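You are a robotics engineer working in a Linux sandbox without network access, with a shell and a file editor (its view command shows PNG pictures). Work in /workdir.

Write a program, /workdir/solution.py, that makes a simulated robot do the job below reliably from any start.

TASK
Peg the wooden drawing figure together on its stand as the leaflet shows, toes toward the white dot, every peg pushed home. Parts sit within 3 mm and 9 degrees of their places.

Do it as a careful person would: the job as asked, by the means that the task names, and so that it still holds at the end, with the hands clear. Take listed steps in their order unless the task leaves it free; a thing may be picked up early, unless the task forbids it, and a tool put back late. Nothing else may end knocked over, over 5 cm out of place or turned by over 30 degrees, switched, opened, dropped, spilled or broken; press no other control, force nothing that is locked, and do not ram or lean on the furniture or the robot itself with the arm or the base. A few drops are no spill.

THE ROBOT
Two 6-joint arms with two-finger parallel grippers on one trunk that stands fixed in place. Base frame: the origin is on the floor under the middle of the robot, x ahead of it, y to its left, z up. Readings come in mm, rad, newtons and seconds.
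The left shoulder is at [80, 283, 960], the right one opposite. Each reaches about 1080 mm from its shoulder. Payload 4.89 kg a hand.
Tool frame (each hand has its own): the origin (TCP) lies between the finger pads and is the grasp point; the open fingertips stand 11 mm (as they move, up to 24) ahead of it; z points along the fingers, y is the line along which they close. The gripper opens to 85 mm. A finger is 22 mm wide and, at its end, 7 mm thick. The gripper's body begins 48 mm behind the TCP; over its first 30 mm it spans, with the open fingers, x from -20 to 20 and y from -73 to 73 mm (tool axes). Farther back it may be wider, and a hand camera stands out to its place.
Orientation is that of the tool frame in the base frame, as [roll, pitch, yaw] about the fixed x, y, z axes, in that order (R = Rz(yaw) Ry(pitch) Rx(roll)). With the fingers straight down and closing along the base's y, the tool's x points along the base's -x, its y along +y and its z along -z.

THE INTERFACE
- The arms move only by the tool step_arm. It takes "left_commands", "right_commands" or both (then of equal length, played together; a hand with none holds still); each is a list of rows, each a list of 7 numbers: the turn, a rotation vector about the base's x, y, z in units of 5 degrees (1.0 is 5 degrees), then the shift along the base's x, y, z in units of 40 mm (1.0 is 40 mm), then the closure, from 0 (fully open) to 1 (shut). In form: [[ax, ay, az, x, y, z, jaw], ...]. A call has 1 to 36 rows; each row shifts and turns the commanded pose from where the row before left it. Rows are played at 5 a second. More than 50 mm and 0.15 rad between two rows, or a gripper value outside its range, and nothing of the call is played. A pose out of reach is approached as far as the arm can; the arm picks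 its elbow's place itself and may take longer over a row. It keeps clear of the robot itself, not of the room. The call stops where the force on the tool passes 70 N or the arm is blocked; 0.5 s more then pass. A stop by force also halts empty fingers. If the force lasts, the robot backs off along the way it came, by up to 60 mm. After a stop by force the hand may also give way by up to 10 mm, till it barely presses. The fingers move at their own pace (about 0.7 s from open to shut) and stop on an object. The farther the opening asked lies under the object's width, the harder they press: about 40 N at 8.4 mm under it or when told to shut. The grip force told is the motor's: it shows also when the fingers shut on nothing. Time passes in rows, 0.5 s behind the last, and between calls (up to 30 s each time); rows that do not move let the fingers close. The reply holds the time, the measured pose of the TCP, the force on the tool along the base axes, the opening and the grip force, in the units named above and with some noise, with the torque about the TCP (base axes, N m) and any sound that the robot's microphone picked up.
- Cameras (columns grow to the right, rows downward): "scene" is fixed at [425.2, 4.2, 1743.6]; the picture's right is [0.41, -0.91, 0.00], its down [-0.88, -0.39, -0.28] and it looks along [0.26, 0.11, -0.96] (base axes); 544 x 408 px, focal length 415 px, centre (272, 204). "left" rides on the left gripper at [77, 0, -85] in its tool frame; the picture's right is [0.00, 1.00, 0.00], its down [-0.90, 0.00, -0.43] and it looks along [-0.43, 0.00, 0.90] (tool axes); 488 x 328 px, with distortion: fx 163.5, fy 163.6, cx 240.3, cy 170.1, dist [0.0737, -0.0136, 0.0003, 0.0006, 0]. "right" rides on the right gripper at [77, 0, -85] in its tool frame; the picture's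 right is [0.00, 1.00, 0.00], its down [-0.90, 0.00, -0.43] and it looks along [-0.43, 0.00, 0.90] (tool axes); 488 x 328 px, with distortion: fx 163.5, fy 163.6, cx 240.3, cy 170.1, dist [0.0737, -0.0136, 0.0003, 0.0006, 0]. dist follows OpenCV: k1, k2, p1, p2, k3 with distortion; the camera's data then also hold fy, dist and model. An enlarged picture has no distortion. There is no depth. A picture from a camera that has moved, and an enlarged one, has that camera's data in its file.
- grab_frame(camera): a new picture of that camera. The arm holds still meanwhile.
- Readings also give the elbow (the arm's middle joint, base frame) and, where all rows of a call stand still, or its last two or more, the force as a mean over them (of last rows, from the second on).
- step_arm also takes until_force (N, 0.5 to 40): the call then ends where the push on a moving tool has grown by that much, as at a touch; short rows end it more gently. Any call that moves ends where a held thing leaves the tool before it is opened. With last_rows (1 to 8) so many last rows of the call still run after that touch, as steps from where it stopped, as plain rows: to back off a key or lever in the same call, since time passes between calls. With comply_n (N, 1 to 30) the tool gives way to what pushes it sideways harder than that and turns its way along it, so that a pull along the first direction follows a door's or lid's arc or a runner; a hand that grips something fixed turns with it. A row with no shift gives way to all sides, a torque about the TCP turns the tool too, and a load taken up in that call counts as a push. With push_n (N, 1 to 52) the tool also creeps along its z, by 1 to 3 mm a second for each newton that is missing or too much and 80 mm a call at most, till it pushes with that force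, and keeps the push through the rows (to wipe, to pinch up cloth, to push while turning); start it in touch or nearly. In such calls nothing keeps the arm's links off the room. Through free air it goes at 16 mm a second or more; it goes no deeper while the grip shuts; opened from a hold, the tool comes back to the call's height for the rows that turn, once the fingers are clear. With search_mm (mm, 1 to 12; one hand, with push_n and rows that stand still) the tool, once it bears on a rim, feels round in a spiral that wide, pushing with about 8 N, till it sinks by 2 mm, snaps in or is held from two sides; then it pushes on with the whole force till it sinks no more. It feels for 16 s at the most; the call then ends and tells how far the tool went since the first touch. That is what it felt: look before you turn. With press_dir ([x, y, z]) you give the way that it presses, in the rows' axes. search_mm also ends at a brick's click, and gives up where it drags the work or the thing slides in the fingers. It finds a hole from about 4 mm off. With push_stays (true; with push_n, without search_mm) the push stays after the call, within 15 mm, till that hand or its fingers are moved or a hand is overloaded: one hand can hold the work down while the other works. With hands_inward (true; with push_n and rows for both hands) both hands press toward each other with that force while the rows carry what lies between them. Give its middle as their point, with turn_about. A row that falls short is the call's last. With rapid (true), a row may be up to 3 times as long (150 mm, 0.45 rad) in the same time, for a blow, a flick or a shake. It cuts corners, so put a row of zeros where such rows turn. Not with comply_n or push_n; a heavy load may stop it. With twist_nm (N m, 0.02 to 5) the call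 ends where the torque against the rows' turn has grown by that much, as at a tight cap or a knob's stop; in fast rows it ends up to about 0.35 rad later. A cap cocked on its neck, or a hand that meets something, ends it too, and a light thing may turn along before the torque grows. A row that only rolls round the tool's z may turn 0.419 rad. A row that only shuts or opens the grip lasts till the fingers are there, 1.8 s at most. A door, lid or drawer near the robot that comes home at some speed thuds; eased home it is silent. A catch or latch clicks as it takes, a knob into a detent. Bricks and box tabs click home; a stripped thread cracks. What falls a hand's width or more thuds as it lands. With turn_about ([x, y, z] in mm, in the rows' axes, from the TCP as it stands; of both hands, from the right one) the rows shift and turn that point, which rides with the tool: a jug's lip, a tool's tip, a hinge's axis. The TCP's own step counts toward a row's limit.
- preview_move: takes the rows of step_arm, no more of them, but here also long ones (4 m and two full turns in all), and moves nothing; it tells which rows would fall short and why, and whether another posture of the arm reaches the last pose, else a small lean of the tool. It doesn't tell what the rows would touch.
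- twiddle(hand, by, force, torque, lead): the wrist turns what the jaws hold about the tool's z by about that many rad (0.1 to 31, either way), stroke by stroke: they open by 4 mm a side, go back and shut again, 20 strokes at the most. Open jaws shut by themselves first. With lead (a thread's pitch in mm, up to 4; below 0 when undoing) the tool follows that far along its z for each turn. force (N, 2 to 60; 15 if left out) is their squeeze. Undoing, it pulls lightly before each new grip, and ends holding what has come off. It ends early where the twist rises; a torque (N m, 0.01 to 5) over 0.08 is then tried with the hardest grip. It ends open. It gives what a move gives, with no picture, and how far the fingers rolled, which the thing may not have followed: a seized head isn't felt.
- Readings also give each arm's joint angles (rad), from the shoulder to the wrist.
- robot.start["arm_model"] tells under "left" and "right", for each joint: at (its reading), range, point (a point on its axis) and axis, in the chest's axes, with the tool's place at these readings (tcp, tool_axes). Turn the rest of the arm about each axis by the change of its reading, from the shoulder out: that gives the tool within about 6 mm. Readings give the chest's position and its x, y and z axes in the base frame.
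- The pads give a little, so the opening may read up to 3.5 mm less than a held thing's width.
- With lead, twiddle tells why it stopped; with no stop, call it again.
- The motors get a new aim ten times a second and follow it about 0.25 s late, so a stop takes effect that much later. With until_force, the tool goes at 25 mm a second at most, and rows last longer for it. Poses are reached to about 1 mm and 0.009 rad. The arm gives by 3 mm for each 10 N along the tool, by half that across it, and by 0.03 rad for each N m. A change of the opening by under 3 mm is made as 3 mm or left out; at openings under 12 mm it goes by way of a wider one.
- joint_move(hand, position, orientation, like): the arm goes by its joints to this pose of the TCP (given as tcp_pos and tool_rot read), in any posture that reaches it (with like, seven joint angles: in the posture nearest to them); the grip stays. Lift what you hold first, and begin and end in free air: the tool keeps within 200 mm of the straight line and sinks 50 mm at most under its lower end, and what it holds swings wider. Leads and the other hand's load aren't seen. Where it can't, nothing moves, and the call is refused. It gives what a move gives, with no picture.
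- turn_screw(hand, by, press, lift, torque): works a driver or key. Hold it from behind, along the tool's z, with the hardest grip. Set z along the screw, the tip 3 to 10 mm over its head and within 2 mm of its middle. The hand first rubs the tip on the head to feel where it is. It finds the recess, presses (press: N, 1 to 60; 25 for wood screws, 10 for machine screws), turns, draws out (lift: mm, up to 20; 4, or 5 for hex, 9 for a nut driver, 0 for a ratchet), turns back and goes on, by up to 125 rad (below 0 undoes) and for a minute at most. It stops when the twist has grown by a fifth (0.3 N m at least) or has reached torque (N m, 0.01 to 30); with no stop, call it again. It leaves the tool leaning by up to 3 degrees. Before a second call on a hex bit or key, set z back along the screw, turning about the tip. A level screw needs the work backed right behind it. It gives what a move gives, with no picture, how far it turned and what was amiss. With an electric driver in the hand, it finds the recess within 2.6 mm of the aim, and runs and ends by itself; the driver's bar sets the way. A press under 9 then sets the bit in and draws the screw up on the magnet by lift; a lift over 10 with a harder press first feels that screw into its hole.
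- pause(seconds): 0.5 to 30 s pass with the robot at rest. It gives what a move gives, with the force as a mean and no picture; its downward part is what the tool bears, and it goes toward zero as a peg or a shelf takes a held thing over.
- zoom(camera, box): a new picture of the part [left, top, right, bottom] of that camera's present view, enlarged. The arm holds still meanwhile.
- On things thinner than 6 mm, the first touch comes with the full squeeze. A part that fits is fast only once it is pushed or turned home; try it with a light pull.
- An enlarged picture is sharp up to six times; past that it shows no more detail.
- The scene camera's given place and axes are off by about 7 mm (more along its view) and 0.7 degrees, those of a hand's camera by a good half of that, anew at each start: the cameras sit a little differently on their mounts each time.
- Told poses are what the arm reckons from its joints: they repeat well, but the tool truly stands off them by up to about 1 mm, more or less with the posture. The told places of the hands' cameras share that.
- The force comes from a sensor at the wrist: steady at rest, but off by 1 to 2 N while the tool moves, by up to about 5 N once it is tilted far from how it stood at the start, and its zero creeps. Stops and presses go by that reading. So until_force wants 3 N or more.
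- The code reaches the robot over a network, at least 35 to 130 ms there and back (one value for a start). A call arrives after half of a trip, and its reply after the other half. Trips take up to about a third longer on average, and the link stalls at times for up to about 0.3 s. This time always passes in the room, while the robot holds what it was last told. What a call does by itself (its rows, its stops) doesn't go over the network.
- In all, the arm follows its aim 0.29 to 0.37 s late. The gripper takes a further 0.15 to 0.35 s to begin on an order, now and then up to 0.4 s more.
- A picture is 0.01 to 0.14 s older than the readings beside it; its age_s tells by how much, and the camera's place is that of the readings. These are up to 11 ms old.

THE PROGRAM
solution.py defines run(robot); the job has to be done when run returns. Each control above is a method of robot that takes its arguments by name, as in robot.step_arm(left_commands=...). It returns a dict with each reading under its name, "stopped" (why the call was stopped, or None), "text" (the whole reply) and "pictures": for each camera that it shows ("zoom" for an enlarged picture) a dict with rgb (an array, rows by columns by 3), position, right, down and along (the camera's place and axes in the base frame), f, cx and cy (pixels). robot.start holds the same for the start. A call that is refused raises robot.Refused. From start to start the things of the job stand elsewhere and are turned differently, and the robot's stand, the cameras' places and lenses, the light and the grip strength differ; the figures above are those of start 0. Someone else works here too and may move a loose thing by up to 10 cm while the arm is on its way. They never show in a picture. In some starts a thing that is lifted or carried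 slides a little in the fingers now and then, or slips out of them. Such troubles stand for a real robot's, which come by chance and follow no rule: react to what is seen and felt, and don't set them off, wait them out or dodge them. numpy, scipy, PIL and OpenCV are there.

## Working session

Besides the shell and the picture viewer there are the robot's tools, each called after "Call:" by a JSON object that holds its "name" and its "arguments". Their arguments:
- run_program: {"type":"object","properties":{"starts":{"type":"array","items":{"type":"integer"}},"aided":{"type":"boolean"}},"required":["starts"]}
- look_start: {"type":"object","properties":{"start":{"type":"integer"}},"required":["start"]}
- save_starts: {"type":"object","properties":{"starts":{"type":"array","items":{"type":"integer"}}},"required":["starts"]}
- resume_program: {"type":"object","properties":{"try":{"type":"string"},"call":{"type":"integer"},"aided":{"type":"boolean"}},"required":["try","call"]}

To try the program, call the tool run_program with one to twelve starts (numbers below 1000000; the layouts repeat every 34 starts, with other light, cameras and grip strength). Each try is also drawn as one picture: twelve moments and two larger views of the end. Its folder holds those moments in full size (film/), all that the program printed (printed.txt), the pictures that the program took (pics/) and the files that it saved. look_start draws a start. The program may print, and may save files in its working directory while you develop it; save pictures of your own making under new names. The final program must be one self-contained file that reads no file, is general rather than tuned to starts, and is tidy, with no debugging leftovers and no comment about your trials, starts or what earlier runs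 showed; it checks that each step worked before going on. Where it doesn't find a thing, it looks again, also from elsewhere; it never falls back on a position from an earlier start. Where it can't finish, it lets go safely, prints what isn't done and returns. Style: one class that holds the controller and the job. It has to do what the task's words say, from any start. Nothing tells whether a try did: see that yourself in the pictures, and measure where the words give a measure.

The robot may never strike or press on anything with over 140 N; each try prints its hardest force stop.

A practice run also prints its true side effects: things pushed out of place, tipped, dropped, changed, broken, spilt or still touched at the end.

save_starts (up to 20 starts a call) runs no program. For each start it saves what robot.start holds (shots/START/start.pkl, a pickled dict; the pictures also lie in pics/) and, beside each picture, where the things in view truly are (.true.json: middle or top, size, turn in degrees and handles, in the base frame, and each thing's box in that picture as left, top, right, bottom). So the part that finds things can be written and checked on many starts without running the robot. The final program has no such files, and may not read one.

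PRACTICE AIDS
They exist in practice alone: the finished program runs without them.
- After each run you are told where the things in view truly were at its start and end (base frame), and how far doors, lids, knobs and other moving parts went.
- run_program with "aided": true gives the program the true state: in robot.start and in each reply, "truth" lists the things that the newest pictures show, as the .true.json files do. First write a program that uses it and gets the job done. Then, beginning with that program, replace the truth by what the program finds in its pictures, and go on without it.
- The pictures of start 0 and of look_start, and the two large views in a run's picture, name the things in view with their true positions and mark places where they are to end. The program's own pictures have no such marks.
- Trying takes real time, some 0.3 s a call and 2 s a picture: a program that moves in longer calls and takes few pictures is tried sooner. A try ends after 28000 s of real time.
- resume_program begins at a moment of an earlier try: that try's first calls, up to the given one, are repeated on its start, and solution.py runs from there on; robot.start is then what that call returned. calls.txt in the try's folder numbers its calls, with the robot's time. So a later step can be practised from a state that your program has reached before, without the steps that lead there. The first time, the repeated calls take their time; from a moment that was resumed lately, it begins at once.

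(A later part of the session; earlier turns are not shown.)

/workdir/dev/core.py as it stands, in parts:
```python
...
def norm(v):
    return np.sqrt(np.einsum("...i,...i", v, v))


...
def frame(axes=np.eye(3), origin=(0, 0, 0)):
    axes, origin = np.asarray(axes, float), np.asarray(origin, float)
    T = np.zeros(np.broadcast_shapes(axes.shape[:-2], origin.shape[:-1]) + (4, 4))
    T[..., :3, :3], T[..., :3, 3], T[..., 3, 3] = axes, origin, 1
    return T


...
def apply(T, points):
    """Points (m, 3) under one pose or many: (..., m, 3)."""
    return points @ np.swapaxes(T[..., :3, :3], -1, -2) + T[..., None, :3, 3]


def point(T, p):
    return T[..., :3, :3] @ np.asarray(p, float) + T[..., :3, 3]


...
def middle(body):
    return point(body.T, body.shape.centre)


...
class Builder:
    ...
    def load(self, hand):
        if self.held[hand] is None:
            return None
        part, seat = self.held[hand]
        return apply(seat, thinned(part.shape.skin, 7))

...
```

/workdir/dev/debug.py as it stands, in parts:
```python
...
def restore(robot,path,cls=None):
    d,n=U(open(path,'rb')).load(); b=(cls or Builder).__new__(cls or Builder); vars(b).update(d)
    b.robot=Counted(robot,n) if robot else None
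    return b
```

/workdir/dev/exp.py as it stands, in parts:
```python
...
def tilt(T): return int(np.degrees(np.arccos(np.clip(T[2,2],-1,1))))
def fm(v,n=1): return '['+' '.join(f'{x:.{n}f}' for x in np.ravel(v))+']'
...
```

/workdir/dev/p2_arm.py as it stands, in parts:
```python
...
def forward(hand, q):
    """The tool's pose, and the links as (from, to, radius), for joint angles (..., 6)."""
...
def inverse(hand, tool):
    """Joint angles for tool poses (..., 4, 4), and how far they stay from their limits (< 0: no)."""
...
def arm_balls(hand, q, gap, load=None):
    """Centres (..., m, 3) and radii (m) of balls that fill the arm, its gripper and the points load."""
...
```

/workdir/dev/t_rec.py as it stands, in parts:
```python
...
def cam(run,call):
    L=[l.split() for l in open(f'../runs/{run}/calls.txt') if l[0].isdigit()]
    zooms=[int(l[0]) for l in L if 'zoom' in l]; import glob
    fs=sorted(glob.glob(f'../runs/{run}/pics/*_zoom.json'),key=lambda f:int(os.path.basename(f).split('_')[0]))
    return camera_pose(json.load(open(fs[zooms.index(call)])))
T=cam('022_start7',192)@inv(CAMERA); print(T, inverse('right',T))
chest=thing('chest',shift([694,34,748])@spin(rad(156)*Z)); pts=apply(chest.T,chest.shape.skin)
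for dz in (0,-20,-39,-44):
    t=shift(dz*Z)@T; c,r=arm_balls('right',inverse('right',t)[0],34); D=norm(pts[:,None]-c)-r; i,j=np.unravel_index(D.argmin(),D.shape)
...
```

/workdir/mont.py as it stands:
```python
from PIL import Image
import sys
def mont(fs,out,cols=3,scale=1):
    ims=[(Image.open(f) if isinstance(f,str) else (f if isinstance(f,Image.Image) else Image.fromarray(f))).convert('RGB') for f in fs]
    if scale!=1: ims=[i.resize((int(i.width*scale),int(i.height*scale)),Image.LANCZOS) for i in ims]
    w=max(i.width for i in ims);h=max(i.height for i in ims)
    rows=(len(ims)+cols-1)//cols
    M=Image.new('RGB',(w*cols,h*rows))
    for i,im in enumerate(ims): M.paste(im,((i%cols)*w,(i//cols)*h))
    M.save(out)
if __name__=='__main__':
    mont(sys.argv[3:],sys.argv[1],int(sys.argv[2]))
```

```bash
cd /workdir; ls runs/024_start0 | head -50; sed -n 258,264p runs/024_start0/calls.txt | cut -c1-400; ls runs/024_start0/pics | head -5;  ls runs/024_start0/pics | grep -E "^26[0-6]" ; cat dev/debug.py; cat dev/t_knock.py
```

```text
calls.log
calls.txt
ck.txt
ck_1027.pkl
ck_1100.pkl
ck_1174.pkl
ck_1246.pkl
ck_1320.pkl
ck_1392.pkl
ck_1467.pkl
ck_1539.pkl
ck_1614.pkl
ck_1685.pkl
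ck_1758.pkl
ck_179.pkl
ck_235.pkl
ck_295.pkl
ck_352.pkl
ck_403.pkl
ck_459.pkl
ck_511.pkl
ck_581.pkl
ck_644.pkl
ck_655.pkl
ck_726.pkl
ck_807.pkl
ck_881.pkl
ck_955.pkl
dbg
film
film.png
log.txt
pics
printed.txt
solution.py
truth.log
258 324.7 s step_arm
259 328.4 s step_arm
260 330.0 s step_arm
261 330.9 s step_arm
262 332.0 s pause
263 332.1 s zoom
264 332.1 s zoom
000_left.json
000_left.png
000_right.json
000_right.png
000_scene.json
260_zoom.json
260_zoom.png
261_zoom.json
261_zoom.png
262_zoom.json
262_zoom.png
263_zoom.json
263_zoom.png
"""dev harness: records the calls, draws overlays"""
import os, sys, time, pickle
os.environ['OMP_NUM_THREADS']=os.environ['OPENBLAS_NUM_THREADS']='1'
import numpy as np, cv2
import core
from core import *
cv2.setNumThreads(1)
np.set_printoptions(suppress=True,precision=2,linewidth=170)
def draw(view,bodies,others=(),scale=1,crop=None,reach=None):
    im=view.image.copy(); im[view.free==0]=(im[view.free==0]*.6+[60,0,60]).astype(np.uint8)
    o=np.zeros(2)
    if crop is not None:
        c=project(view,crop[0][None])[0]; h=crop[1]*pixels_per_mm(view,crop[0]); scale=crop[2]/2/h; o=c-h
    im=cv2.warpAffine(im,np.c_[np.eye(2)*scale,-o*scale],(crop[2],crop[2]) if crop is not None else (int(im.shape[1]*scale),int(im.shape[0]*scale)),flags=cv2.INTER_CUBIC)
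    for b in bodies:
        rim=outline(b,view,list(bodies)+list(others))
        if rim is None: continue
        off,ql=find_edges(view,rim,max(.7,2/rim.scale)); good=(ql>.15)&(abs(off)<max(1,.35*rim.scale))
        for p,g in zip((project(view,rim.points)-o)*scale,good): cv2.circle(im,(int(p[0]*16),int(p[1]*16)),12,(0,255,255) if g else (255,0,255),-1,cv2.LINE_AA,4)
    return im
def pack(view):
    d=dict(vars(view)); d['image']=cv2.imencode('.png',view.image)[1]; d['free']=cv2.imencode('.png',view.free)[1]; return d
def unpack(d):
    v=SimpleNamespace(**d); v.image=cv2.imdecode(d['image'],-1); v.free=cv2.imdecode(d['free'],-1); return v
class Counted:
    """robot wrapper: counts the calls, logs them"""
    def __init__(s,robot,n=0): s.r=robot; s.n=n; s.start=robot.start; s.Refused=robot.Refused; s.log=open('calls.log','a')
    def __getattr__(s,k):
        f=getattr(s.r,k)
        def g(**kw):
            s.n+=1; r=f(**kw)
            if k!='zoom': print(s.n,k,{a:(len(v) if a.endswith('commands') else v) for a,v in kw.items()},r.get('time'),*[r.get(h+k) for h in SIDE if h+'_commands' in kw for k in('_tcp_pos','_force','_finger_gap')],str(r.get('stopped'))[:110],file=s.log,flush=True)
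            if r.get('truth'): s.track(r['truth'])
            return r
        return g
    def track(s,truth):
        things=truth['things'] if isinstance(truth,dict) else truth
        known=s.__dict__.setdefault('known',[]); fresh=[]; used=[]
        for t in things:
            k=[u for u in known if u['name']==t['name'] and norm(np.subtract(u['centre'],t['centre']))<2.5 and not any(u is w for w in used)]
            (used.append(k[0]) if k else fresh.append(t))
        for t in fresh:
            k=sorted([u for u in known if u['name']==t['name'] and not any(u is w for w in used)],key=lambda u:norm(np.subtract(u['centre'],t['centre'])))
            twin=any(w in t['name'] for w in('foot','shin','thigh','arm','hand')) and sum(u['name']==t['name'] for u in known)<2
            if k and not (twin and norm(np.subtract(k[0]['centre'],t['centre']))>120):
                print(s.n,t['name'],k[0]['centre'],'->',t['centre'],'tilt',t['tilt'],'yaw',t['yaw'],file=open('truth.log','a')); k[0].update(t); used.append(k[0])
            else: known.append(dict(t)); used.append(known[-1]); print(s.n,'NEW',t['name'],t['centre'],file=open('truth.log','a'))
class P(pickle.Pickler):
    def persistent_id(s,o):
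        for k,v in KIT.items():
            if o is v: return k
class U(pickle.Unpickler):
    def persistent_load(s,k): return KIT[k]
def checkpoint(b,tag):
    d={k:v for k,v in vars(b).items() if k!='robot'}
    P(open(f'ck_{tag}.pkl','wb')).dump((d,b.robot.n if b.robot else 0)); print('ck',tag,b.robot.n,file=open('ck.txt','a'))
def restore(robot,path,cls=None):
    d,n=U(open(path,'rb')).load(); b=(cls or Builder).__new__(cls or Builder); vars(b).update(d)
    b.robot=Counted(robot,n) if robot else None
    return b
from exp import *
b=restore(None,'../runs/020_start6/ck_682.pkl')
print([(p.kind,fm(middle(p),0),tilt(p.T)) for p in b.loose if norm(middle(p)[:2]-[890,420])<120])
g=b.choose('thigh','shin'); d=b.plan_detour(g.part,g.site); print(describe(d))
tool=d.source@d.hold.tool; print(fm(tool[:3,:3].T,2),fm(tool[:3,3]))
d.part.T=d.source; op=b.roomy_opening(d,tool); print('opening',op)
fa=[p for p in b.loose if p.kind=='forearm' and norm(middle(p)[:2]-[894,459])<20][0]
for back in (50,30,20,10,0):
    T=tool@shift(-back*Z); q=inverse(d.hand,T)[0]; c,r=arm_balls(d.hand,q,op); pts=apply(fa.T,fa.shape.skin)
    D=norm(pts[:,None]-c)-r; i,j=np.unravel_index(D.argmin(),D.shape)
    print(back,round(D.min(),1),fm(point(inv(T),pts[i])),b.clearance(d.hand,q[None],op,b.room(without=[d.part])))
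```

```bash
cd /workdir; head -8 runs/024_start0/truth.log | cut -c1-120; grep -n -v NEW runs/024_start0/truth.log | head -12; cat runs/024_start0/pics/260_zoom.json | head -c 700; cat > dev/t_knock2.py <<'E'
from exp import *
import json
b=restore(None,'../runs/024_start0/ck_235.pkl')
d=json.load(open('../runs/024_start0/pics/260_zoom.json')); print({k:v for k,v in d.items()})
print([(p.kind,fm(middle(p),0),tilt(p.T)) for p in b.loose if norm(middle(p)[:2]-[680,200])<160])
print(b.readings['right_tcp_pos'],b.readings['right_tool_rot'])
E
cd dev; python t_knock2.py
```

```text
1 NEW figure stand [805.0, 150.0, 748.0]
1 NEW wooden foot [724.0, 257.0, 753.0]
1 NEW wooden shin [690.0, 463.0, 772.0]
1 NEW wooden thigh [649.0, 498.0, 747.0]
1 NEW wooden foot [914.0, 27.0, 753.0]
1 NEW wooden shin [880.0, -163.0, 772.0]
1 NEW wooden thigh [938.0, -137.0, 747.0]
1 NEW wooden pelvis [827.0, 325.0, 757.0]
17:193 wooden foot [914.0, 27.0, 753.0] -> [914.0, 28.0, 773.0] tilt 0 yaw 2.0
18:194 wooden foot [914.0, 28.0, 773.0] -> [803.0, 156.0, 808.0] tilt 1 yaw -85.0
19:195 wooden foot [803.0, 156.0, 808.0] -> [797.0, 164.0, 809.0] tilt 1 yaw -90.0
20:199 wooden foot [797.0, 164.0, 809.0] -> [796.0, 163.0, 781.0] tilt 1 yaw -90.0
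21:208 wooden foot [796.0, 163.0, 781.0] -> [796.0, 163.0, 776.0] tilt 0 yaw -90.0
22:213 wooden foot [796.0, 163.0, 776.0] -> [798.0, 163.0, 763.0] tilt 0 yaw -91.0
23:249 wooden foot [724.0, 257.0, 753.0] -> [724.0, 258.0, 773.0] tilt 0 yaw 148.0
24:250 wooden foot [724.0, 258.0, 773.0] -> [755.0, 147.0, 793.0] tilt 1 yaw -117.0
25:251 wooden foot [755.0, 147.0, 793.0] -> [798.0, 138.0, 810.0] tilt 1 yaw -90.0
26:255 wooden foot [798.0, 138.0, 810.0] -> [798.0, 137.0, 780.0] tilt 0 yaw -90.0
27:260 wooden chest [656.0, 188.0, 767.0] -> [712.0, 153.0, 751.0] tilt 85 yaw -46.0
28:267 wooden foot [798.0, 137.0, 780.0] -> [798.0, 138.0, 775.0] tilt 0 yaw -90.0
{"position": [776.1, 40.1, 841.3], "right": [-0.0096, 0.8032, 0.5956], "down": [0.672, -0.436, 0.5987], "along": [0.7405, 0.4059, -0.5355], "f": 781.3, "cx": 239.0, "cy": 722.6, "age_s": 0.034}{'position': [776.1, 40.1, 841.3], 'right': [-0.0096, 0.8032, 0.5956], 'down': [0.672, -0.436, 0.5987], 'along': [0.7405, 0.4059, -0.5355], 'f': 781.3, 'cx': 239.0, 'cy': 722.6, 'age_s': 0.034}
[('chest', '[656 188 773]', 0), ('foot', '[722 256 753]', 0), ('head', '[699 79 764]', 0)]
[878.6, 70.0, 801.5] [2.468, 0.314, 2.91]
```

View /workdir/runs/024_start0/film.png

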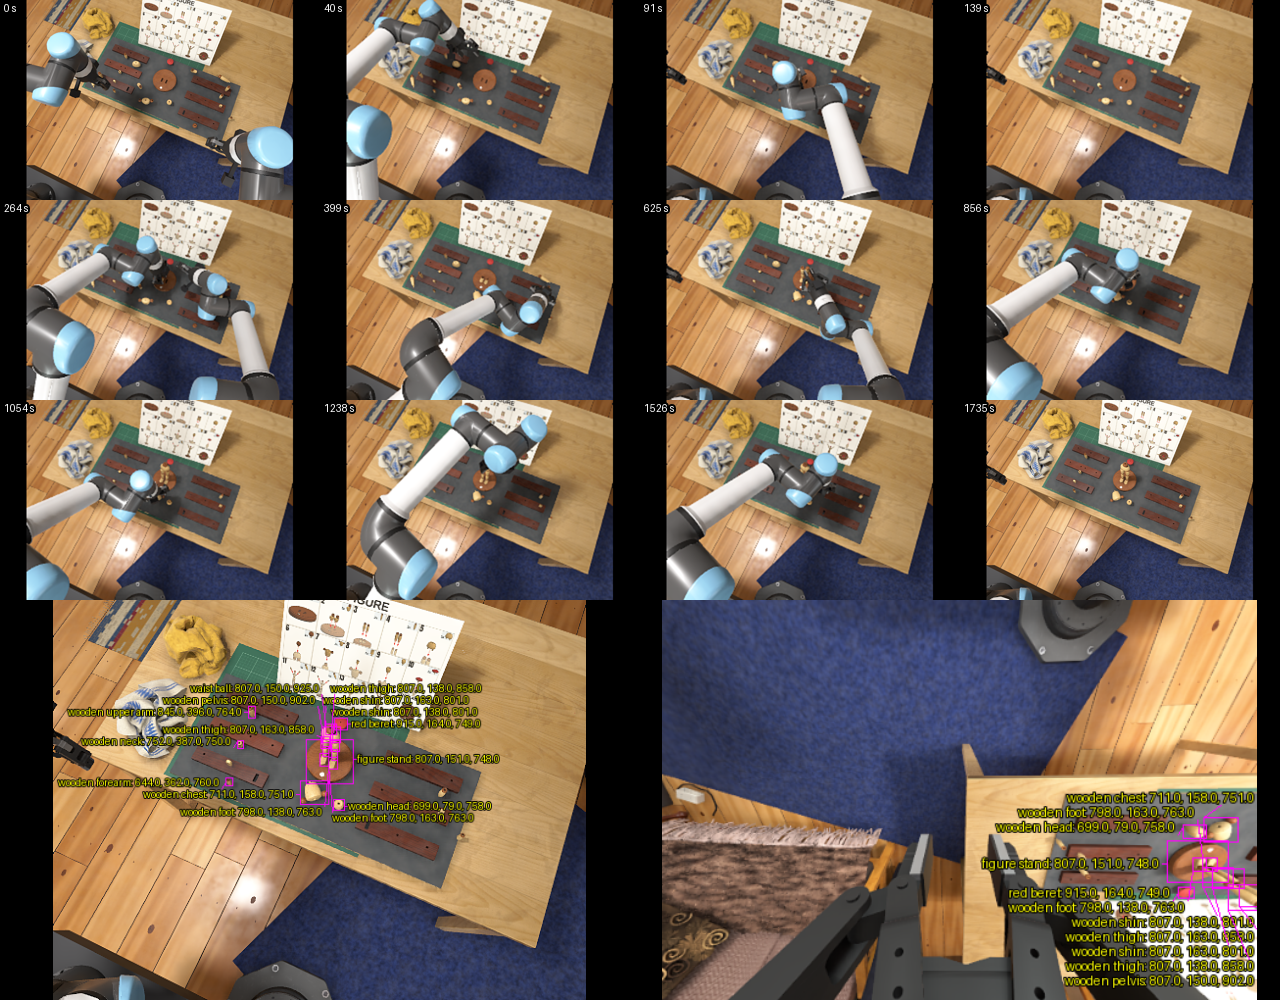

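```bash
cd /workdir; cat > dev/t_knock2.py <<'E'
from exp import *
import json
b=restore(None,'../runs/024_start0/ck_235.pkl')
d=json.load(open('../runs/024_start0/pics/262_zoom.json'))
cam=frame(np.array([d['right'],d['down'],d['along']]).T,d['position'])
tool=cam@inv(b.told_mount['right']); print(fm(tool[:3,3]),fm(tool[:3,:3].T,2))
ch=[p for p in b.loose if p.kind=='chest'][0]; pts=apply(ch.T,ch.shape.skin)
def at(p): T=tool.copy(); T[:3,3]=p; return inverse('right',T)[0]
way=[at([552.2,276.7,867]),at([680.9,213.5,824.7]),at([698.8,210,787.8])]
print(fm(way[0],2),fm(way[1],2),fm(way[2],2))
for a,c_ in zip(way,way[1:]):
  for s in np.linspace(0,1,9):
    q=a+s*(c_-a); T=forward('right',q)[0]; c,r=arm_balls('right',q,85.3)
    D=norm(pts[:,None]-c)-r; i,j=np.unravel_index(D.argmin(),D.shape)
    print(round(s,2),fm(T[:3,3]),round(D.min(),1),fm(point(inv(T),pts[i])),r[j])
E
cd dev; python t_knock2.py
```

```text
[878.5 70.0 801.6] [-0.93 0.22 -0.31 -0.01 0.80 0.59 0.38 0.55 -0.74]
[0.76 0.83 1.48 3.04 1.43 0.93] [0.57 0.96 1.35 3.00 1.31 0.79] [0.55 1.04 1.30 3.02 1.30 0.77]
0.0 [552.2 276.7 867.0] 86.8 [-69.0 -93.6 57.5] 0.5
0.12 [568.8 270.5 861.8] 69.0 [-54.3 -85.8 49.8] 0.5
0.25 [585.2 263.7 856.6] 51.6 [-40.6 -75.6 43.5] 0.5
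0.38 [601.6 256.5 851.3] 34.9 [-26.7 -67.2 36.1] 0.5
0.5 [617.8 248.9 846.0] 20.9 [-13.3 -58.2 29.5] 0.5
0.62 [633.8 240.7 840.7] 12.3 [-0.2 -50.4 23.0] 0.5
0.75 [649.7 232.1 835.4] 4.6 [10.6 -52.9 13.8] 0.5
0.88 [665.4 223.0 830.1] -0.4 [8.0 -48.7 9.2] 3.6
1.0 [680.9 213.5 824.7] 3.0 [13.9 -46.3 5.5] 3.6
0.0 [680.9 213.5 824.7] 3.0 [13.9 -46.3 5.5] 3.6
0.12 [683.2 213.2 820.2] 1.9 [8.5 -55.7 -10.4] 5.4
0.25 [685.6 212.8 815.6] 0.9 [8.2 -54.1 -15.2] 5.4
0.38 [687.8 212.4 811.0] 0.1 [8.1 -52.9 -16.8] 5.4
0.5 [690.1 212.0 806.4] -0.7 [9.8 -47.9 -23.3] 3.6
0.62 [692.3 211.5 801.8] -3.2 [13.3 -49.6 -31.6] 9.5
0.75 [694.5 211.0 797.1] -6.1 [11.2 -48.2 -34.0] 9.5
0.88 [696.7 210.5 792.5] -5.7 [12.4 -48.2 -35.2] 9.5
1.0 [698.8 210.0 787.8] -3.4 [13.7 -45.8 -37.3] 9.5
```

```bash
cd /workdir; python - <<'E'
import re
s=open('dev/t_knock2.py').read()
s=s.replace("""d=json.load(open('../runs/024_start0/pics/262_zoom.json'))
cam=frame(np.array([d['right'],d['down'],d['along']]).T,d['position'])
tool=cam@inv(b.told_mount['right']);""","""import glob
for f in sorted(glob.glob('../runs/024_start0/pics/*_zoom.json')):
    d=json.load(open(f)); cam=frame(np.array([d['right'],d['down'],d['along']]).T,d['position'])
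    tool=cam@inv(b.told_mount['right'])
    if norm(tool[:3,3]-[698.8,210,787.8])<3: print(f); break
pass;""")
open('dev/t_knock2.py','w').write(s)
E
cd dev; python t_knock2.py
```

```text
../runs/024_start0/pics/294_zoom.json
[698.6 210.2 787.2] [0.76 0.20 0.62 0.07 -0.97 0.23 0.64 -0.14 -0.75]
[0.97 0.97 1.09 2.38 2.22 -2.43] [0.80 1.07 1.03 2.54 2.16 -2.63] [0.78 1.15 0.99 2.58 2.15 -2.65]
0.0 [552.2 276.7 867.0] 110.0 [9.6 47.3 120.8] 0.5
0.12 [568.7 270.4 861.6] 94.5 [1.8 41.3 105.2] 0.5
0.25 [585.1 263.6 856.3] 79.4 [-6.0 34.8 89.7] 0.5
0.38 [601.5 256.3 850.9] 65.3 [-12.5 29.3 74.5] 0.5
0.5 [617.6 248.6 845.6] 53.5 [-19.4 22.5 59.4] 0.5
0.62 [633.7 240.5 840.4] 45.0 [-29.8 35.7 50.8] 0.5
0.75 [649.6 231.9 835.1] 38.4 [-34.8 34.4 39.4] 0.5
0.88 [665.3 222.9 829.9] 33.1 [-32.3 48.8 35.9] 0.5
1.0 [680.9 213.5 824.7] 29.3 [-37.4 42.1 23.1] 0.5
0.0 [680.9 213.5 824.7] 29.3 [-37.4 42.1 23.1] 0.5
0.12 [683.2 213.2 820.1] 26.4 [-36.0 43.0 18.9] 0.5
0.25 [685.5 212.8 815.5] 23.9 [-34.2 42.2 15.8] 0.5
0.38 [687.8 212.4 811.0] 22.1 [-33.0 42.9 11.1] 0.5
0.5 [690.1 212.0 806.3] 20.9 [-31.8 43.4 6.1] 3.6
0.62 [692.3 211.6 801.7] 19.7 [-30.6 43.9 1.1] 3.6
0.75 [694.5 211.1 797.1] 18.3 [-29.3 44.4 -3.8] 3.6
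0.88 [696.7 210.6 792.5] 17.0 [-28.0 44.8 -8.8] 3.6
1.0 [698.8 210.0 787.8] 15.7 [-26.7 45.2 -13.8] 3.6
```

```bash
cd /workdir; sed -n 40,62p runs/024_start8/log.txt | cut -c1-200; awk '$1>=652 && $1<=678' runs/024_start8/calls.log | cut -c1-160; awk '$1>=600 && $1<=760' runs/024_start8/truth.log | cut -c1-130
```

```text
573 t654 GRIP pelvis at[817 252 761] t0>0 l0/w29/d5/x0=2.6
579 t664   look 0.94 [0.2 0.2 0.0 -1.0 0.2 0.0]
593 t686   held 0.85 [0.0 -0.0 -0.0 0.0 -0.0 0.0] gap 28.4
605 t702   sight [-0.5 0.2 -1.3 0.2 -0.3 16.6] [100 110 115 132] [114 117 267 320]
616 t709   depth [-0.2 0.5 -1.4 -0.3 -0.2 0.3] stopped in row 9  [0.6 0.6 0.2]
616 t709   square 0.35
625 t715   seat [-0.3 0.8 -1.4 -0.3 -0.4 0.1] 0.89
625 t715 GRIP waist at[714 -380 757] t1>0 r0/w23/d5/x-0=1.5
633 t731   look 0.92 [-0.7 0.5 -0.0 0.4 0.5 -0.0]
646 t754   held 0.90 [0.1 0.5 0.0 -0.2 -0.4 0.3] gap 22.0
657 t762   sight [-0.6 1.2 -0.1 -0.8 -0.0 17.0] [61 65 29 45] [104 104 108 133]
668 t769   depth [-0.2 -0.1 -0.1 -0.4 -0.0 0.1] None [0.6 0.2 2.6]
677 t775   seat [-0.1 -0.0 -0.1 -0.0 0.1 0.1] 0.87
677 t775 GRIP chest at[834 -143 774] t0>0 l53/w29/d12/x1=1.1
684 t790   look 0.92 [-0.1 -0.4 0.0 -0.4 0.8 -0.1]
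698 t811   held 0.85 [-1.3 1.1 -3.3 0.5 0.2 0.4] gap 28.8
709 t819   sight [0.7 0.3 -2.6 1.2 -0.5 16.8] [178 203 90 116] [0 0 63 65]
717 t832   sight [0.8 -0.1 -2.5 1.4 -0.5 17.0] [179 203 90 115 78 127] [0 0 76 79 81 88]
728 t839   depth [0.0 -0.0 0.2 0.1 -0.2 0.1] None [0.9 -1.3 4.8]
728 t839   square 0.12
737 t845   seat [0.1 -0.5 0.1 0.2 -0.1 0.1] 0.9
737 t845 GRIP neck at[825 206 754] t0>0 l0/w13/d5/x0=1.5
745 t860   look 0.90 [0.1 0.2 0.0 -0.4 -0.6 -0.1]
652 step_arm {'left_commands': 13} 760.9 [733.5, 69.3, 907.8] [1.0, -1.1, 1.9] 44.8 None
653 pause {'seconds': 0.5} 761.9 None
658 step_arm {'right_commands': 1} 763.5 [725.3, -3.3, 961.6] [0.3, 0.1, -0.3] 22.0 None
659 step_arm {'right_commands': 1} 764.5 [724.5, -1.8, 961.6] [0.8, -0.4, -0.8] 22.0 None
660 step_arm {'right_commands': 1} 765.4 [725.2, -3.1, 961.8] [0.4, 0.4, -1.1] 22.0 None
661 step_arm {'right_commands': 9, 'until_force': 4} 767.9 [725.2, -3.3, 949.4] [0.6, 0.4, 2.0] 22.0 None
662 pause {'seconds': 0.5} 769.0 None
669 step_arm {'right_commands': 1} 771.1 [725.0, -3.2, 947.7] [0.4, 0.1, 0.7] 39.2 None
670 step_arm {'right_commands': 9} 773.7 [724.1, -3.8, 998.2] [0.1, -0.2, -1.9] 39.2 None
671 pause {'seconds': 0.5} 774.8 None
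678 step_arm {'right_commands': 17} 780.0 [499.8, -508.2, 1126.6] [1.3, 0.7, -0.7] 39.2 None
606 wooden pelvis [726.0, -2.0, 919.0] -> [726.0, -3.0, 915.0] tilt 0 yaw -111.0
609 wooden pelvis [726.0, -3.0, 915.0] -> [725.0, -3.0, 903.0] tilt 0 yaw -111.0
641 waist ball [714.0, -379.0, 752.0] -> [714.0, -379.0, 772.0] tilt 1 yaw -82.0
642 waist ball [714.0, -379.0, 772.0] -> [702.0, -27.0, 946.0] tilt 1 yaw -22.0
643 waist ball [702.0, -27.0, 946.0] -> [727.0, -4.0, 970.0] tilt 1 yaw -18.0
647 waist ball [727.0, -4.0, 970.0] -> [725.0, -3.0, 942.0] tilt 1 yaw -18.0
658 waist ball [725.0, -3.0, 942.0] -> [726.0, -3.0, 937.0] tilt 1 yaw -18.0
661 waist ball [726.0, -3.0, 937.0] -> [726.0, -3.0, 925.0] tilt 1 yaw -18.0
669 wooden thigh [731.0, 9.0, 859.0] -> [726.0, 10.0, 858.0] tilt 3 yaw 139.0
669 wooden thigh [721.0, -15.0, 858.0] -> [717.0, -13.0, 858.0] tilt 3 yaw 146.0
669 wooden pelvis [725.0, -3.0, 903.0] -> [719.0, 0.0, 902.0] tilt 3 yaw -111.0
669 waist ball [726.0, -3.0, 925.0] -> [718.0, 0.0, 925.0] tilt 4 yaw -18.0
670 wooden thigh [726.0, 10.0, 858.0] -> [730.0, 9.0, 858.0] tilt 0 yaw 139.0
670 wooden thigh [717.0, -13.0, 858.0] -> [720.0, -14.0, 858.0] tilt 0 yaw 146.0
670 wooden pelvis [719.0, 0.0, 902.0] -> [725.0, -3.0, 902.0] tilt 0 yaw -111.0
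670 waist ball [718.0, 0.0, 925.0] -> [725.0, -3.0, 925.0] tilt 0 yaw -18.0
694 wooden chest [834.0, -143.0, 767.0] -> [834.0, -143.0, 787.0] tilt 0 yaw -83.0
695 wooden chest [834.0, -143.0, 787.0] -> [725.0, 0.0, 1004.0] tilt 1 yaw -115.0
699 wooden chest [725.0, 0.0, 1004.0] -> [725.0, -2.0, 975.0] tilt 0 yaw -114.0
718 wooden chest [725.0, -2.0, 975.0] -> [725.0, -2.0, 971.0] tilt 1 yaw -112.0
721 wooden chest [725.0, -2.0, 971.0] -> [726.0, -2.0, 958.0] tilt 1 yaw -112.0
753 wooden neck [825.0, 206.0, 750.0] -> [825.0, 206.0, 770.0] tilt 1 yaw -101.0
754 wooden neck [825.0, 206.0, 770.0] -> [726.0, -2.0, 1030.0] tilt 1 yaw -43.0
757 wooden neck [726.0, -2.0, 1030.0] -> [725.0, -2.0, 1002.0] tilt 1 yaw -43.0
```

```bash
cd /workdir; for s in 4 8 11; do echo == $s; grep -A19 "inspect gone" runs/024_start$s/log.txt | tail -19 | grep -E "chest|arm|hand|pelvis" | cut -c1-140; grep -E "hand|chest|stand|arm" runs/024_start$s/truth.log | tail -5| cut -c1-120; done; grep -n -B8 -A3 "fell short" runs/020_start6/log.txt | cut -c1-150;  awk '$1>=626 && $1<=633' runs/020_start6/calls.log | cut -c1-250
```

```text
== 4
1158 t1519  inspect gone [] stand:0.96 foot:0.91 foot:0.90 shin:0.90 shin:0.94 thigh:0.92 thigh:0.80 pelvis:0.90 waist:0.81 chest:0.90 neck:
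1158 t1519      pelvis [-0.0 0.1 -0.5 0.0 0.1 -0.2] [-0.4 0.2 147.6]
1158 t1519      chest [-0.4 -0.2 -0.1 0.2 -0.1 -0.1] [-0.7 0.5 206.5]
1158 t1519      upper arm [-2.9 0.8 0.3 -0.0 0.2 0.3] [42.8 0.6 242.3]
1158 t1519      upper arm [1.0 2.6 -0.2 0.1 -0.3 0.3] [-44.2 0.5 242.3]
1158 t1519      forearm [2.8 -0.5 0.3 0.1 -0.4 0.5] [65.1 0.9 274.7]
1158 t1519      forearm [1.7 0.4 0.2 -0.2 -0.3 0.4] [-66.0 0.5 274.8]
1158 t1519      hand [-0.4 0.1 -2.1 -0.5 0.2 -0.2] [-83.1 0.5 298.9]
1158 t1519      hand [1.5 -2.2 0.8 -0.4 0.2 -0.0] [83.2 1.1 298.3]
1102 wooden chest [839.0, 117.0, 958.0] -> [839.0, 120.0, 958.0] tilt 0 yaw 72.0
1102 wooden upper arm [826.0, 75.0, 998.0] -> [826.0, 79.0, 997.0] tilt 34 yaw 72.0
1102 wooden forearm [858.0, 175.0, 1030.0] -> [857.0, 179.0, 1030.0] tilt 34 yaw -30.0
1102 wooden hand [862.0, 192.0, 1054.0] -> [862.0, 196.0, 1055.0] tilt 35 yaw -109.0
1110 wooden chest [839.0, 120.0, 958.0] -> [839.0, 117.0, 958.0] tilt 0 yaw 72.0
== 8
1233 t1468  inspect gone [] stand:0.85 foot:0.80 foot:0.79 shin:0.86 shin:0.91 thigh:0.92 thigh:0.91 pelvis:0.82 waist:0.80 chest:0.86 neck:
1233 t1468      pelvis [0.2 0.3 0.0 -0.2 -0.0 -0.2] [0.1 -0.1 147.4]
1233 t1468      chest [-0.0 -0.2 0.0 -0.0 0.0 0.0] [0.3 -0.2 206.3]
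1233 t1468      upper arm [-0.6 2.9 0.4 0.2 0.0 0.1] [43.8 -0.7 241.9]
1233 t1468      upper arm [1.6 -1.3 -0.1 -0.1 -0.1 0.1] [-42.7 0.1 242.2]
1233 t1468      forearm [0.9 -2.7 0.4 -0.4 -0.2 0.6] [66.3 -1.0 274.2]
1233 t1468      forearm [1.8 -2.1 -0.1 -0.1 -0.2 0.5] [-64.3 0.1 274.9]
1233 t1468      hand [-0.1 -1.6 0.1 -0.4 -0.2 -0.1] [-81.8 0.2 298.9]
1233 t1468      hand [-1.2 0.7 -3.5 0.3 -0.2 0.1] [84.3 -1.2 298.2]
1167 wooden hand [766.0, 94.0, 1093.0] -> [761.0, 81.0, 1070.0] tilt 35 yaw -112.0
1180 wooden hand [761.0, 81.0, 1070.0] -> [759.0, 79.0, 1065.0] tilt 37 yaw -111.0
1181 wooden chest [725.0, -2.0, 958.0] -> [725.0, -5.0, 958.0] tilt 0 yaw -112.0
1181 wooden upper arm [741.0, 36.0, 999.0] -> [741.0, 34.0, 997.0] tilt 34 yaw 67.0
1181 wooden hand [759.0, 79.0, 1065.0] -> [756.0, 72.0, 1053.0] tilt 37 yaw -112.0
== 11
1479 t1898  inspect gone [] stand:0.90 foot:0.85 foot:0.79 shin:0.95 shin:0.90 thigh:0.95 thigh:0.85 pelvis:0.83 waist:0.76 chest:0.83 neck:
1479 t1898      pelvis [0.0 0.4 0.2 -0.0 0.1 -0.2] [0.1 -0.1 147.5]
1479 t1898      chest [0.1 -0.8 -0.4 -0.0 -0.1 0.0] [-0.1 -0.1 206.3]
1479 t1898      upper arm [-2.1 2.1 -0.5 0.2 0.1 0.2] [43.3 -0.1 242.1]
1479 t1898      upper arm [-0.1 -2.1 0.7 -0.2 -0.1 0.5] [-43.6 -0.1 242.3]
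1479 t1898      forearm [1.4 -1.1 0.1 -0.2 -0.2 0.2] [-65.0 -0.1 274.9]
1479 t1898      forearm [-1.2 1.1 0.5 0.3 0.1 0.6] [65.2 -0.2 274.8]
1479 t1898      hand [0.2 -0.9 1.3 -0.7 0.1 0.2] [-82.5 -0.1 299.4]
1479 t1898      hand [1.6 0.8 -0.7 0.3 0.6 -0.1] [82.4 0.2 299.0]
1363 wooden forearm [834.0, 166.0, 1032.0] -> [833.0, 166.0, 1029.0] tilt 33 yaw 51.0
1363 wooden hand [856.0, 160.0, 1066.0] -> [849.0, 162.0, 1054.0] tilt 33 yaw -16.0
1414 wooden forearm [833.0, 166.0, 1029.0] -> [837.0, 166.0, 1029.0] tilt 35 yaw 51.0
1414 wooden hand [849.0, 162.0, 1054.0] -> [854.0, 161.0, 1054.0] tilt 38 yaw -12.0
1423 wooden hand [854.0, 161.0, 1054.0] -> [851.0, 162.0, 1054.0] tilt 37 yaw -11.0
47-512 t627      foot [-0.3 -0.0 0.5 0.1 -0.1 0.5] [12.6 6.0 5.4]
48-572 t671 GRIP shin at[734 412 778] t0>0 l0/w16/d17/x-0=0.8
49-579 t686   look 0.95 [-0.0 -0.1 -0.0 -0.1 -0.0 -0.0]
50-594 t711   held 0.87 [-0.8 0.3 0.0 0.1 -0.0 -0.3] gap 15.5
51-608 t729   sight [0.1 0.0 -0.1 0.3 0.4 17.1] [58 63 41 46] [125 132 89 128]
52-619 t737   depth [0.1 0.4 -0.1 -0.2 0.4 -0.3] stopped in row 9  [0.5 -0.6 1.2]
53-628 t744   seat [0.2 0.6 -0.0 -0.1 0.4 -0.4] 0.93
54-628 t744 GRIP shin at[842 28 745] t86>0 l75/w15/d4/x7=6.1
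55:630 t753   SETBACK the right arm fell short of its goal
56-630 t753 GRIP shin at[842 28 745] t86>0 l75/w15/d4/x7=6.1
57-637 t765   look 0.94 [-0.0 0.1 -0.0 0.0 -0.0 0.0]
58-650 t790   held 0.80 [0.0 0.1 -0.1 -0.2 0.0 -0.3] gap 15.2
629 step_arm {'right_commands': 2} 748.4 None
630 step_arm {'right_commands': 21} 752.8 None
631 step_arm {'right_commands': 16} 757.5 None
632 step_arm {'left_commands': 18} 761.9 None
633 step_arm {'left_commands': 3} 763.3 None
```

```bash
cd /workdir; cat dev/p3_vision.py; grep -n "skin\|corners" dev/p4_survey.py
```

```text
# ---------------------------------------------------------------- seeing

# For each paint: the range of its hue, in degrees of the plane of tints, and its least chroma.
HUES = {LIGHT: (54, 105, 0.25), BROWN: (33, 55, 0.28), RED: (-15, 9, 0.5), MAHOGANY: (9, 33, 0.17)}


def project(view, points):
    local = (points - view.T[:3, 3]) @ view.T[:3, :3]
    return local[..., :2] / np.maximum(local[..., 2:], 1) * view.f + view.centre


def pixels_per_mm(view, p):
    return view.f / max((p - view.T[:3, 3]) @ view.T[:3, 2], 1)


def sample(image, pixels):
    pixels = pixels.astype(np.float32)
    return cv2.remap(image, pixels[..., 0], pixels[..., 1], cv2.INTER_LINEAR).astype(np.float32)


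def plan_of(view, image, corner, size, height, cell):
    """The image as it falls on the level plane at height; rows run along x from corner, columns along y."""
    K = np.array([[view.f, 0, view.centre[0]], [0, view.f, view.centre[1]], [0, 0, 1]])
    H = K @ view.T[:3, :3].T @ np.stack([cell * Y, cell * X, np.append(corner, height) - view.T[:3, 3]], 1)
    plan = cv2.warpPerspective(image, H, (int(size[1]), int(size[0])), flags=cv2.INTER_LINEAR | cv2.WARP_INVERSE_MAP)
    plan[H[2, 0] * np.arange(size[1]) + H[2, 1] * np.arange(size[0])[:, None] + H[2, 2] < 1] = 0
    return plan


def ramp(value, none, full):
    return np.clip((value - none) / (full - none), 0, 1)


def tints(colours):
    """Logarithms of red over green and of green over blue."""
    logs = np.log(np.asarray(colours, np.float32) + 4)
    return logs[..., 0] - logs[..., 1], logs[..., 1] - logs[..., 2]


def looks_like(colours, paint):
    """How well colours go with a paint, from 0 to 1."""
    colours = np.asarray(colours, np.float32)
    redness, yellowness = tints(colours)
    hue, chroma = np.degrees(np.arctan2(yellowness, redness)), np.hypot(redness, yellowness)
    low, high, vivid = HUES[paint]
    if paint == BROWN:
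        high = high + 25 * ramp(colours[..., 0], 235, 250) * ramp(colours[..., 1], 235, 200)
    if paint == RED:
        high = high + 20 * ramp(chroma, 0.65, 0.85)
    likeness = ramp(hue, low - 3, low + 3) * ramp(hue, high + 3, high - 3) * ramp(chroma, 0.6 * vivid, vivid)
    if paint == LIGHT:
        return np.maximum(likeness, 0.8 * ramp(colours[..., 1], 225, 245))
    return likeness


def hidden(points, eye, body, spare=None):
    """Which points the body hides from eye, its piece number spare left out."""
    back = inv(body.T)
    eye, rays = point(back, eye), (points - eye) @ back[:3, :3].T
    gone, directions = np.zeros(len(points), bool), unit(rays)
    for k, piece in enumerate(body.shape.pieces):
        if k == spare or piece.facing is not None:
            continue
        near = ~gone & (norm(cross(directions, piece.centre - eye)) < piece.radius)
        if near.any():
            rates = rays[near] @ piece.planes[:, :3].T + 1e-12
            crossings = -(piece.planes[:, :3] @ eye + piece.planes[:, 3] - 0.05) / rates
            enter = np.where(rates < 0, crossings, 0).max(1)
            gone[near] = enter < np.where(rates > 0, crossings, 1).min(1, initial=1)
    return gone


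def outline(body, view, others=(), spacing=3.5):
    """Points on the body's visible outlines, with their outward normals in the picture."""
    eye, rows = view.T[:3, 3], []
    scale, spot = pixels_per_mm(view, middle(body)), project(view, middle(body))
    if scale > view.f / 25 or norm(spot - spot.clip(0, view.free.shape[::-1])) > 2 * scale * body.shape.radius:
        return None
    for k, piece in enumerate(body.shape.pieces):
        corners = apply(body.T, piece.points)
        pixels = project(view, corners)
        a = cv2.convexHull(pixels.astype(np.float32), returnPoints=False)[:, 0]
        b = np.roll(a, -1)
        lengths = norm(pixels[b] - pixels[a]) + 1e-9
        run = np.cumsum(lengths)
        count = int(np.clip(run[-1] / spacing, 8, 160))
        at = (np.arange(count) + 0.5) * run[-1] / count
        side = np.searchsorted(run, at)
        a, b, share = a[side], b[side], ((run[side] - at) / lengths[side])[:, None]
        points = corners[a] * share + corners[b] * (1 - share)
        normals = unit((pixels[b] - pixels[a])[:, ::-1] * [1, -1])
        keep = sample(view.free, project(view, points)[None])[0] > 0.99
        if piece.facing is not None:
            keep &= (piece.facing[a] @ body.T[:3, :3].T * unit(eye - points)).sum(1) > 0.15
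            keep &= (piece.facing.mean(0) @ body.T[:3, :3].T * unit(eye - points)).sum(1) > 0.2
        if keep.any():
            keep[keep] = ~hidden(points[keep], eye, body, k if piece.facing is None else piece.owner)
        rows.append(np.c_[points, normals, np.tile([piece.paint, run[-1] / count, k], (count, 1))][keep])
    rows = np.concatenate(rows)
    rays = np.reshape([middle(other) for other in others], (-1, 3)) - eye
    for other, aside in zip(others, norm(cross(rays, unit(middle(body) - eye)))):
        if other is not body and len(rows) and aside < 1.2 * (other.shape.radius + body.shape.radius):
            rows = rows[~hidden(rows[:, :3], eye, other)]
    if len(rows) < 3:
        return None
    return SimpleNamespace(points=rows[:, :3], normals=rows[:, 3:5], paints=rows[:, 5].astype(int),
                           lengths=rows[:, 6] / scale, pieces=rows[:, 7].astype(int), scale=scale)


def find_edges(view, rim, reach):
    """For each outline point: how many pixels outward the likeliest edge lies, and how good it is."""
    span = max(reach * rim.scale, 1.5)
    per_pixel = 2 if span < 10 else 1
    count = int(np.ceil((span + 2.5) * per_pixel))
    offsets = np.arange(-count, count + 1) / per_pixel
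    pixels = project(view, rim.points)[:, None] + offsets[:, None] * rim.normals[:, None]
    tangents = rim.normals[:, None, ::-1] * [1, -1]
    colours = sum(sample(view.image, pixels + t * tangents) for t in (-1, 0, 1)) / 3
    change = colours[:, 3 * per_pixel:-per_pixel] - colours[:, per_pixel:-3 * per_pixel]
    inner, outer = colours[:, :-4 * per_pixel], colours[:, 4 * per_pixel:]
    offsets = offsets[2 * per_pixel:-2 * per_pixel]
    steep = norm(change)
    contrast = steep / (norm(inner + outer) / 2 + 40)
    score = contrast / (contrast + 0.1) * ramp(contrast, 0.015, 0.05)
    for paint in np.unique(rim.paints):
        rows = rim.paints == paint
        if paint in (DARK, WHITE):
            score[rows] *= (change[rows].sum(-1) > 0) == (paint == DARK)
        else:
            score[rows] *= (0.15 + 0.85 * looks_like(inner[rows], paint)) * (1 - 0.35 * looks_like(outer[rows], paint))
    score *= sample(view.free, pixels[:, 2 * per_pixel:-2 * per_pixel]) > 0.99
    score[:, 1:-1] *= (steep[:, 1:-1] >= steep[:, 2:]) & (steep[:, 1:-1] >= steep[:, :-2])
    best = 1 + (score * np.exp(-0.5 * (offsets / span) ** 2))[:, 1:-1].argmax(1)
    rows = np.arange(len(best))
    before, peak, after = steep[rows, best - 1], steep[rows, best], steep[rows, best + 1]
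    between = np.clip((after - before) / np.maximum(2 * peak - before - after, 1e-3) / 2, -0.5, 0.5)
    return offsets[best] + between / per_pixel, score[rows, best]


def leeway(turns, shifts, axes=np.eye(3)):
    """The weights of a prior that lets a pose turn (degrees) and shift (mm) so much about given axes."""
    blocks = np.kron(np.eye(2), axes)
    return blocks @ np.diag(np.r_[rad(np.ones(3) * turns), np.ones(3) * shifts] ** -2.0) @ blocks.T


def loosely(body, turns, shifts):
    """For fit: a body that may turn about its middle and shift."""
    return [body], leeway(turns, shifts), body.shape.centre


def fit(groups, views, reaches, others=(), mounts=()):
    """Moves bodies, and cameras on their mounts, till the outlines lie on the edges in the pictures.

    groups: (bodies that move as one, leeway, pivot in the first one's axes); a group may lie within an
    earlier one. mounts: (views that share an error, leeway in camera axes). reaches: how far edges are
    looked for, round by round. Returns how far each of the mounts has moved, as a pose.
    """
    moving = list({id(body): body for bodies, _, _ in groups for body in bodies}.values())
    everything = moving + [other for other in others if not among(other, moving)]
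    size = 6 * (len(groups) + len(mounts))
    prior, total = np.zeros((size, size)), np.zeros(size)
    for k, entry in enumerate([*groups, *mounts]):
        prior[6 * k:6 * k + 6, 6 * k:6 * k + 6] = entry[1]
    for reach in reaches:
        pivots = [point(bodies[0].T, pivot) for bodies, _, pivot in groups]
        slopes, misses, weights, widths = [], [], [], []
        for body, view in itertools.product(moving, views):
            rim = outline(body, view, everything)
            if rim is None:
                continue
            offsets, quality = find_edges(view, rim, reach)
            local = (rim.points - view.T[:3, 3]) @ view.T[:3, :3]
            push = np.c_[rim.normals, -(rim.normals * local[:, :2]).sum(1) / local[:, 2]] * view.f / local[:, 2:]
            outward = push @ view.T[:3, :3].T
            slope = np.zeros((len(local), size))
            for k, (bodies, _, _) in enumerate(groups):
                if among(body, bodies):
                    slope[:, 6 * k:6 * k + 6] = np.c_[cross(rim.points - pivots[k], outward), outward]
            for k, (mounted, _) in enumerate(mounts, len(groups)):
                if among(view, mounted):
                    slope[:, 6 * k:6 * k + 6] = -np.c_[cross(local, push), push]
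            slopes.append(slope)
            misses.append(offsets)
            weights.append(quality * rim.lengths / (1 + (0.3 * rim.scale) ** 2) / 3)
            widths.append(np.full(len(local), max(0.4 * reach * rim.scale, 0.8)))
        if not slopes:
            break
        slopes, misses, weights, widths = map(np.concatenate, (slopes, misses, weights, widths))
        step = np.zeros(size)
        for slack in (3, 2, 1.4, 1, 1, 1):
            trusted = slopes.T * weights / (1 + ((slopes @ step - misses) / (widths * slack)) ** 2) ** 2
            step = np.linalg.solve(trusted @ slopes + prior, trusted @ misses - prior @ total)
        total += step
        twists = step.reshape(-1, 6)
        for (bodies, _, _), pivot, twist in list(zip(groups, pivots, twists))[::-1]:
            motion = nudged(np.eye(4), twist, pivot)
            for body in bodies:
                body.T = motion @ body.T
        for (mounted, _), twist in zip(mounts, twists[len(groups):]):
            for view in mounted:
                view.T = view.T @ nudged(np.eye(4), twist, ORIGIN)
    return [nudged(np.eye(4), twist, ORIGIN) for twist in total.reshape(-1, 6)[len(groups):]]


def evidence(body, views, others=(), within=0.35):
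    """Per view: the length of the body's outline that lies on a fitting edge, and that is in sight."""
    found = np.zeros((len(views), 2))
    for k, view in enumerate(views):
        rim = outline(body, view, others)
        if rim is not None:
            width = max(within * rim.scale, 1.0)
            offsets, quality = find_edges(view, rim, 2 * width / rim.scale)
            found[k] = rim.lengths @ (ramp(quality, 0.08, 0.35) * ramp(np.abs(offsets), 1.5 * width, 0.5 * width)), rim.lengths.sum()
    return found


def match(body, views, others=(), within=0.35):
    """The share of the body's outline that the pictures bear out."""
    met, seen = evidence(body, views, others, within).sum(0)
    return met / (seen + 5)


def find_stand(view, region, height, cell=2.0):
    """The stand where the picture shows a brown disc with a white dot, or None."""
    size = ((region[1] - region[0]) / cell).astype(int)
    plan = plan_of(view, view.image, region[0], size, height, cell).astype(np.float32)
    free = (plan_of(view, view.free, region[0], size, height, cell) > 0).astype(np.float32)
    redness = np.clip(tints(plan)[0], 0, 0.45) * free
    radii = norm(grid(*[np.arange(-40, 41) * cell] * 2)).reshape(81, 81)
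    means, shares = [], []
    for mask in (radii < 55, (radii > 66) & (radii < 80)):
        kernel = (mask / mask.sum()).astype(np.float32)
        shares.append(cv2.filter2D(free, -1, kernel, borderType=cv2.BORDER_CONSTANT))
        means.append(cv2.filter2D(redness, -1, kernel, borderType=cv2.BORDER_CONSTANT) / (shares[-1] + 0.02))
    score = (means[0] - means[1]) * (shares[0] > 0.6) * (shares[1] > 0.4)
    if score.max() < 0.12:
        return None
    centre = np.array(np.unravel_index(score.argmax(), score.shape))
    angles = rad(np.arange(0, 360, 2))
    ring = centre + 48 / cell * bearing(angles)[:, :2]
    blue = cv2.GaussianBlur(plan[..., 2], (0, 0), 3 / cell)
    dot = angles[sample(blue, ring[None, :, ::-1])[0].argmax()]
    stand = thing("stand", shift(np.append(region[0] + centre * cell, height)) @ spin((dot - np.pi / 2) * Z))
    fit([loosely(stand, [0.3, 0.3, 10], 15)], [view], (8, 6, 4, 3, 2, 1))
    return stand if match(stand, [view], within=0.8) > 0.45 else None


def camera_pose(picture):
    axes = np.stack([picture["right"], picture["down"], picture["along"]], 1)
    return frame(Rotation.from_matrix(axes).as_matrix(), picture["position"])


def stitch(tiles, gains):
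    """One evenly exposed view out of enlarged pictures that a camera took from one place."""
    f = tiles[0]["f"]
    boxes = np.array([(np.array([(0, 0), tile["rgb"].shape[1::-1]]) - [tile["cx"], tile["cy"]]) * f / tile["f"]
                      for tile in tiles])
    corner = boxes[:, 0].min(0)
    size = tuple(np.round(boxes[:, 1].max(0) - corner).astype(int).tolist())
    total, weight = np.zeros(size[::-1] + (3,), np.float32), np.zeros(size[::-1], np.float32)
    exposures = []
    for tile, box in zip(tiles, boxes):
        scale = f / tile["f"]
        warp = np.c_[np.eye(2) * scale, box[0] - corner + (scale - 1) / 2]
        rgb = cv2.GaussianBlur(tile["rgb"].astype(np.float32), (0, 0), 0.6)
        rgb = cv2.warpAffine(rgb, warp, size, borderMode=cv2.BORDER_REPLICATE)
        inward = np.minimum.outer(*[np.minimum(np.arange(n), np.arange(n)[::-1]) for n in tile["rgb"].shape[:2]])
        share = cv2.warpAffine(inward.astype(np.float32), warp, size)
        both = (share > 1) & (weight > 1) & (rgb[..., 2] < 200)
        exposures.append(np.median((total[both, 2] / weight[both] + 2) / (rgb[both, 2] + 2)) if both.any() else 1)
        total += rgb * (exposures[-1] * share)[..., None]
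        weight += share
    image = total * gains.astype(np.float32) / np.maximum(weight * np.median(exposures), 1e-3)[..., None]
    free = cv2.erode((weight > 0).astype(np.uint8), np.ones((3, 3)), borderType=cv2.BORDER_CONSTANT, borderValue=0)
    return SimpleNamespace(T=camera_pose(tiles[0]), f=f, centre=-corner - 0.5, free=free,
                           image=(image + 0.5).clip(0, 255).astype(np.uint8))


def blank_out(view, centres, radii):
    """Marks what the balls hide as not free to see."""
    for centre, radius in zip(centres, radii + 0.4):
        ray = centre - view.T[:3, 3]
        if norm(ray) > radius + 15:
            ring = ray + (CIRCLE @ swing(Z, unit(ray))[:3, :3].T) * radius / np.sqrt(1 - (radius / norm(ray)) ** 2)
            ring = ring[unit(ring) @ view.T[:3, 2] > 0.1]
            if len(ring) > 2:
                polygon = cv2.convexHull(project(view, view.T[:3, 3] + ring).round().astype(np.int32))
                cv2.fillConvexPoly(view.free, polygon, 0)


68:    on_rack = (np.abs(local[..., None, :] - RACK_PLACES[:, :2]) < KIT["rack"].corners[:, :2].max(0) + margin).all(-1)
69:    on_stand = norm(points[..., :2] - stand.T[:2, 3]) < stand.shape.corners[:, 0].max() + margin
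156:            lying = shift(-apply(lying, shape.corners)[:, 2].min() * Z) @ lying
```

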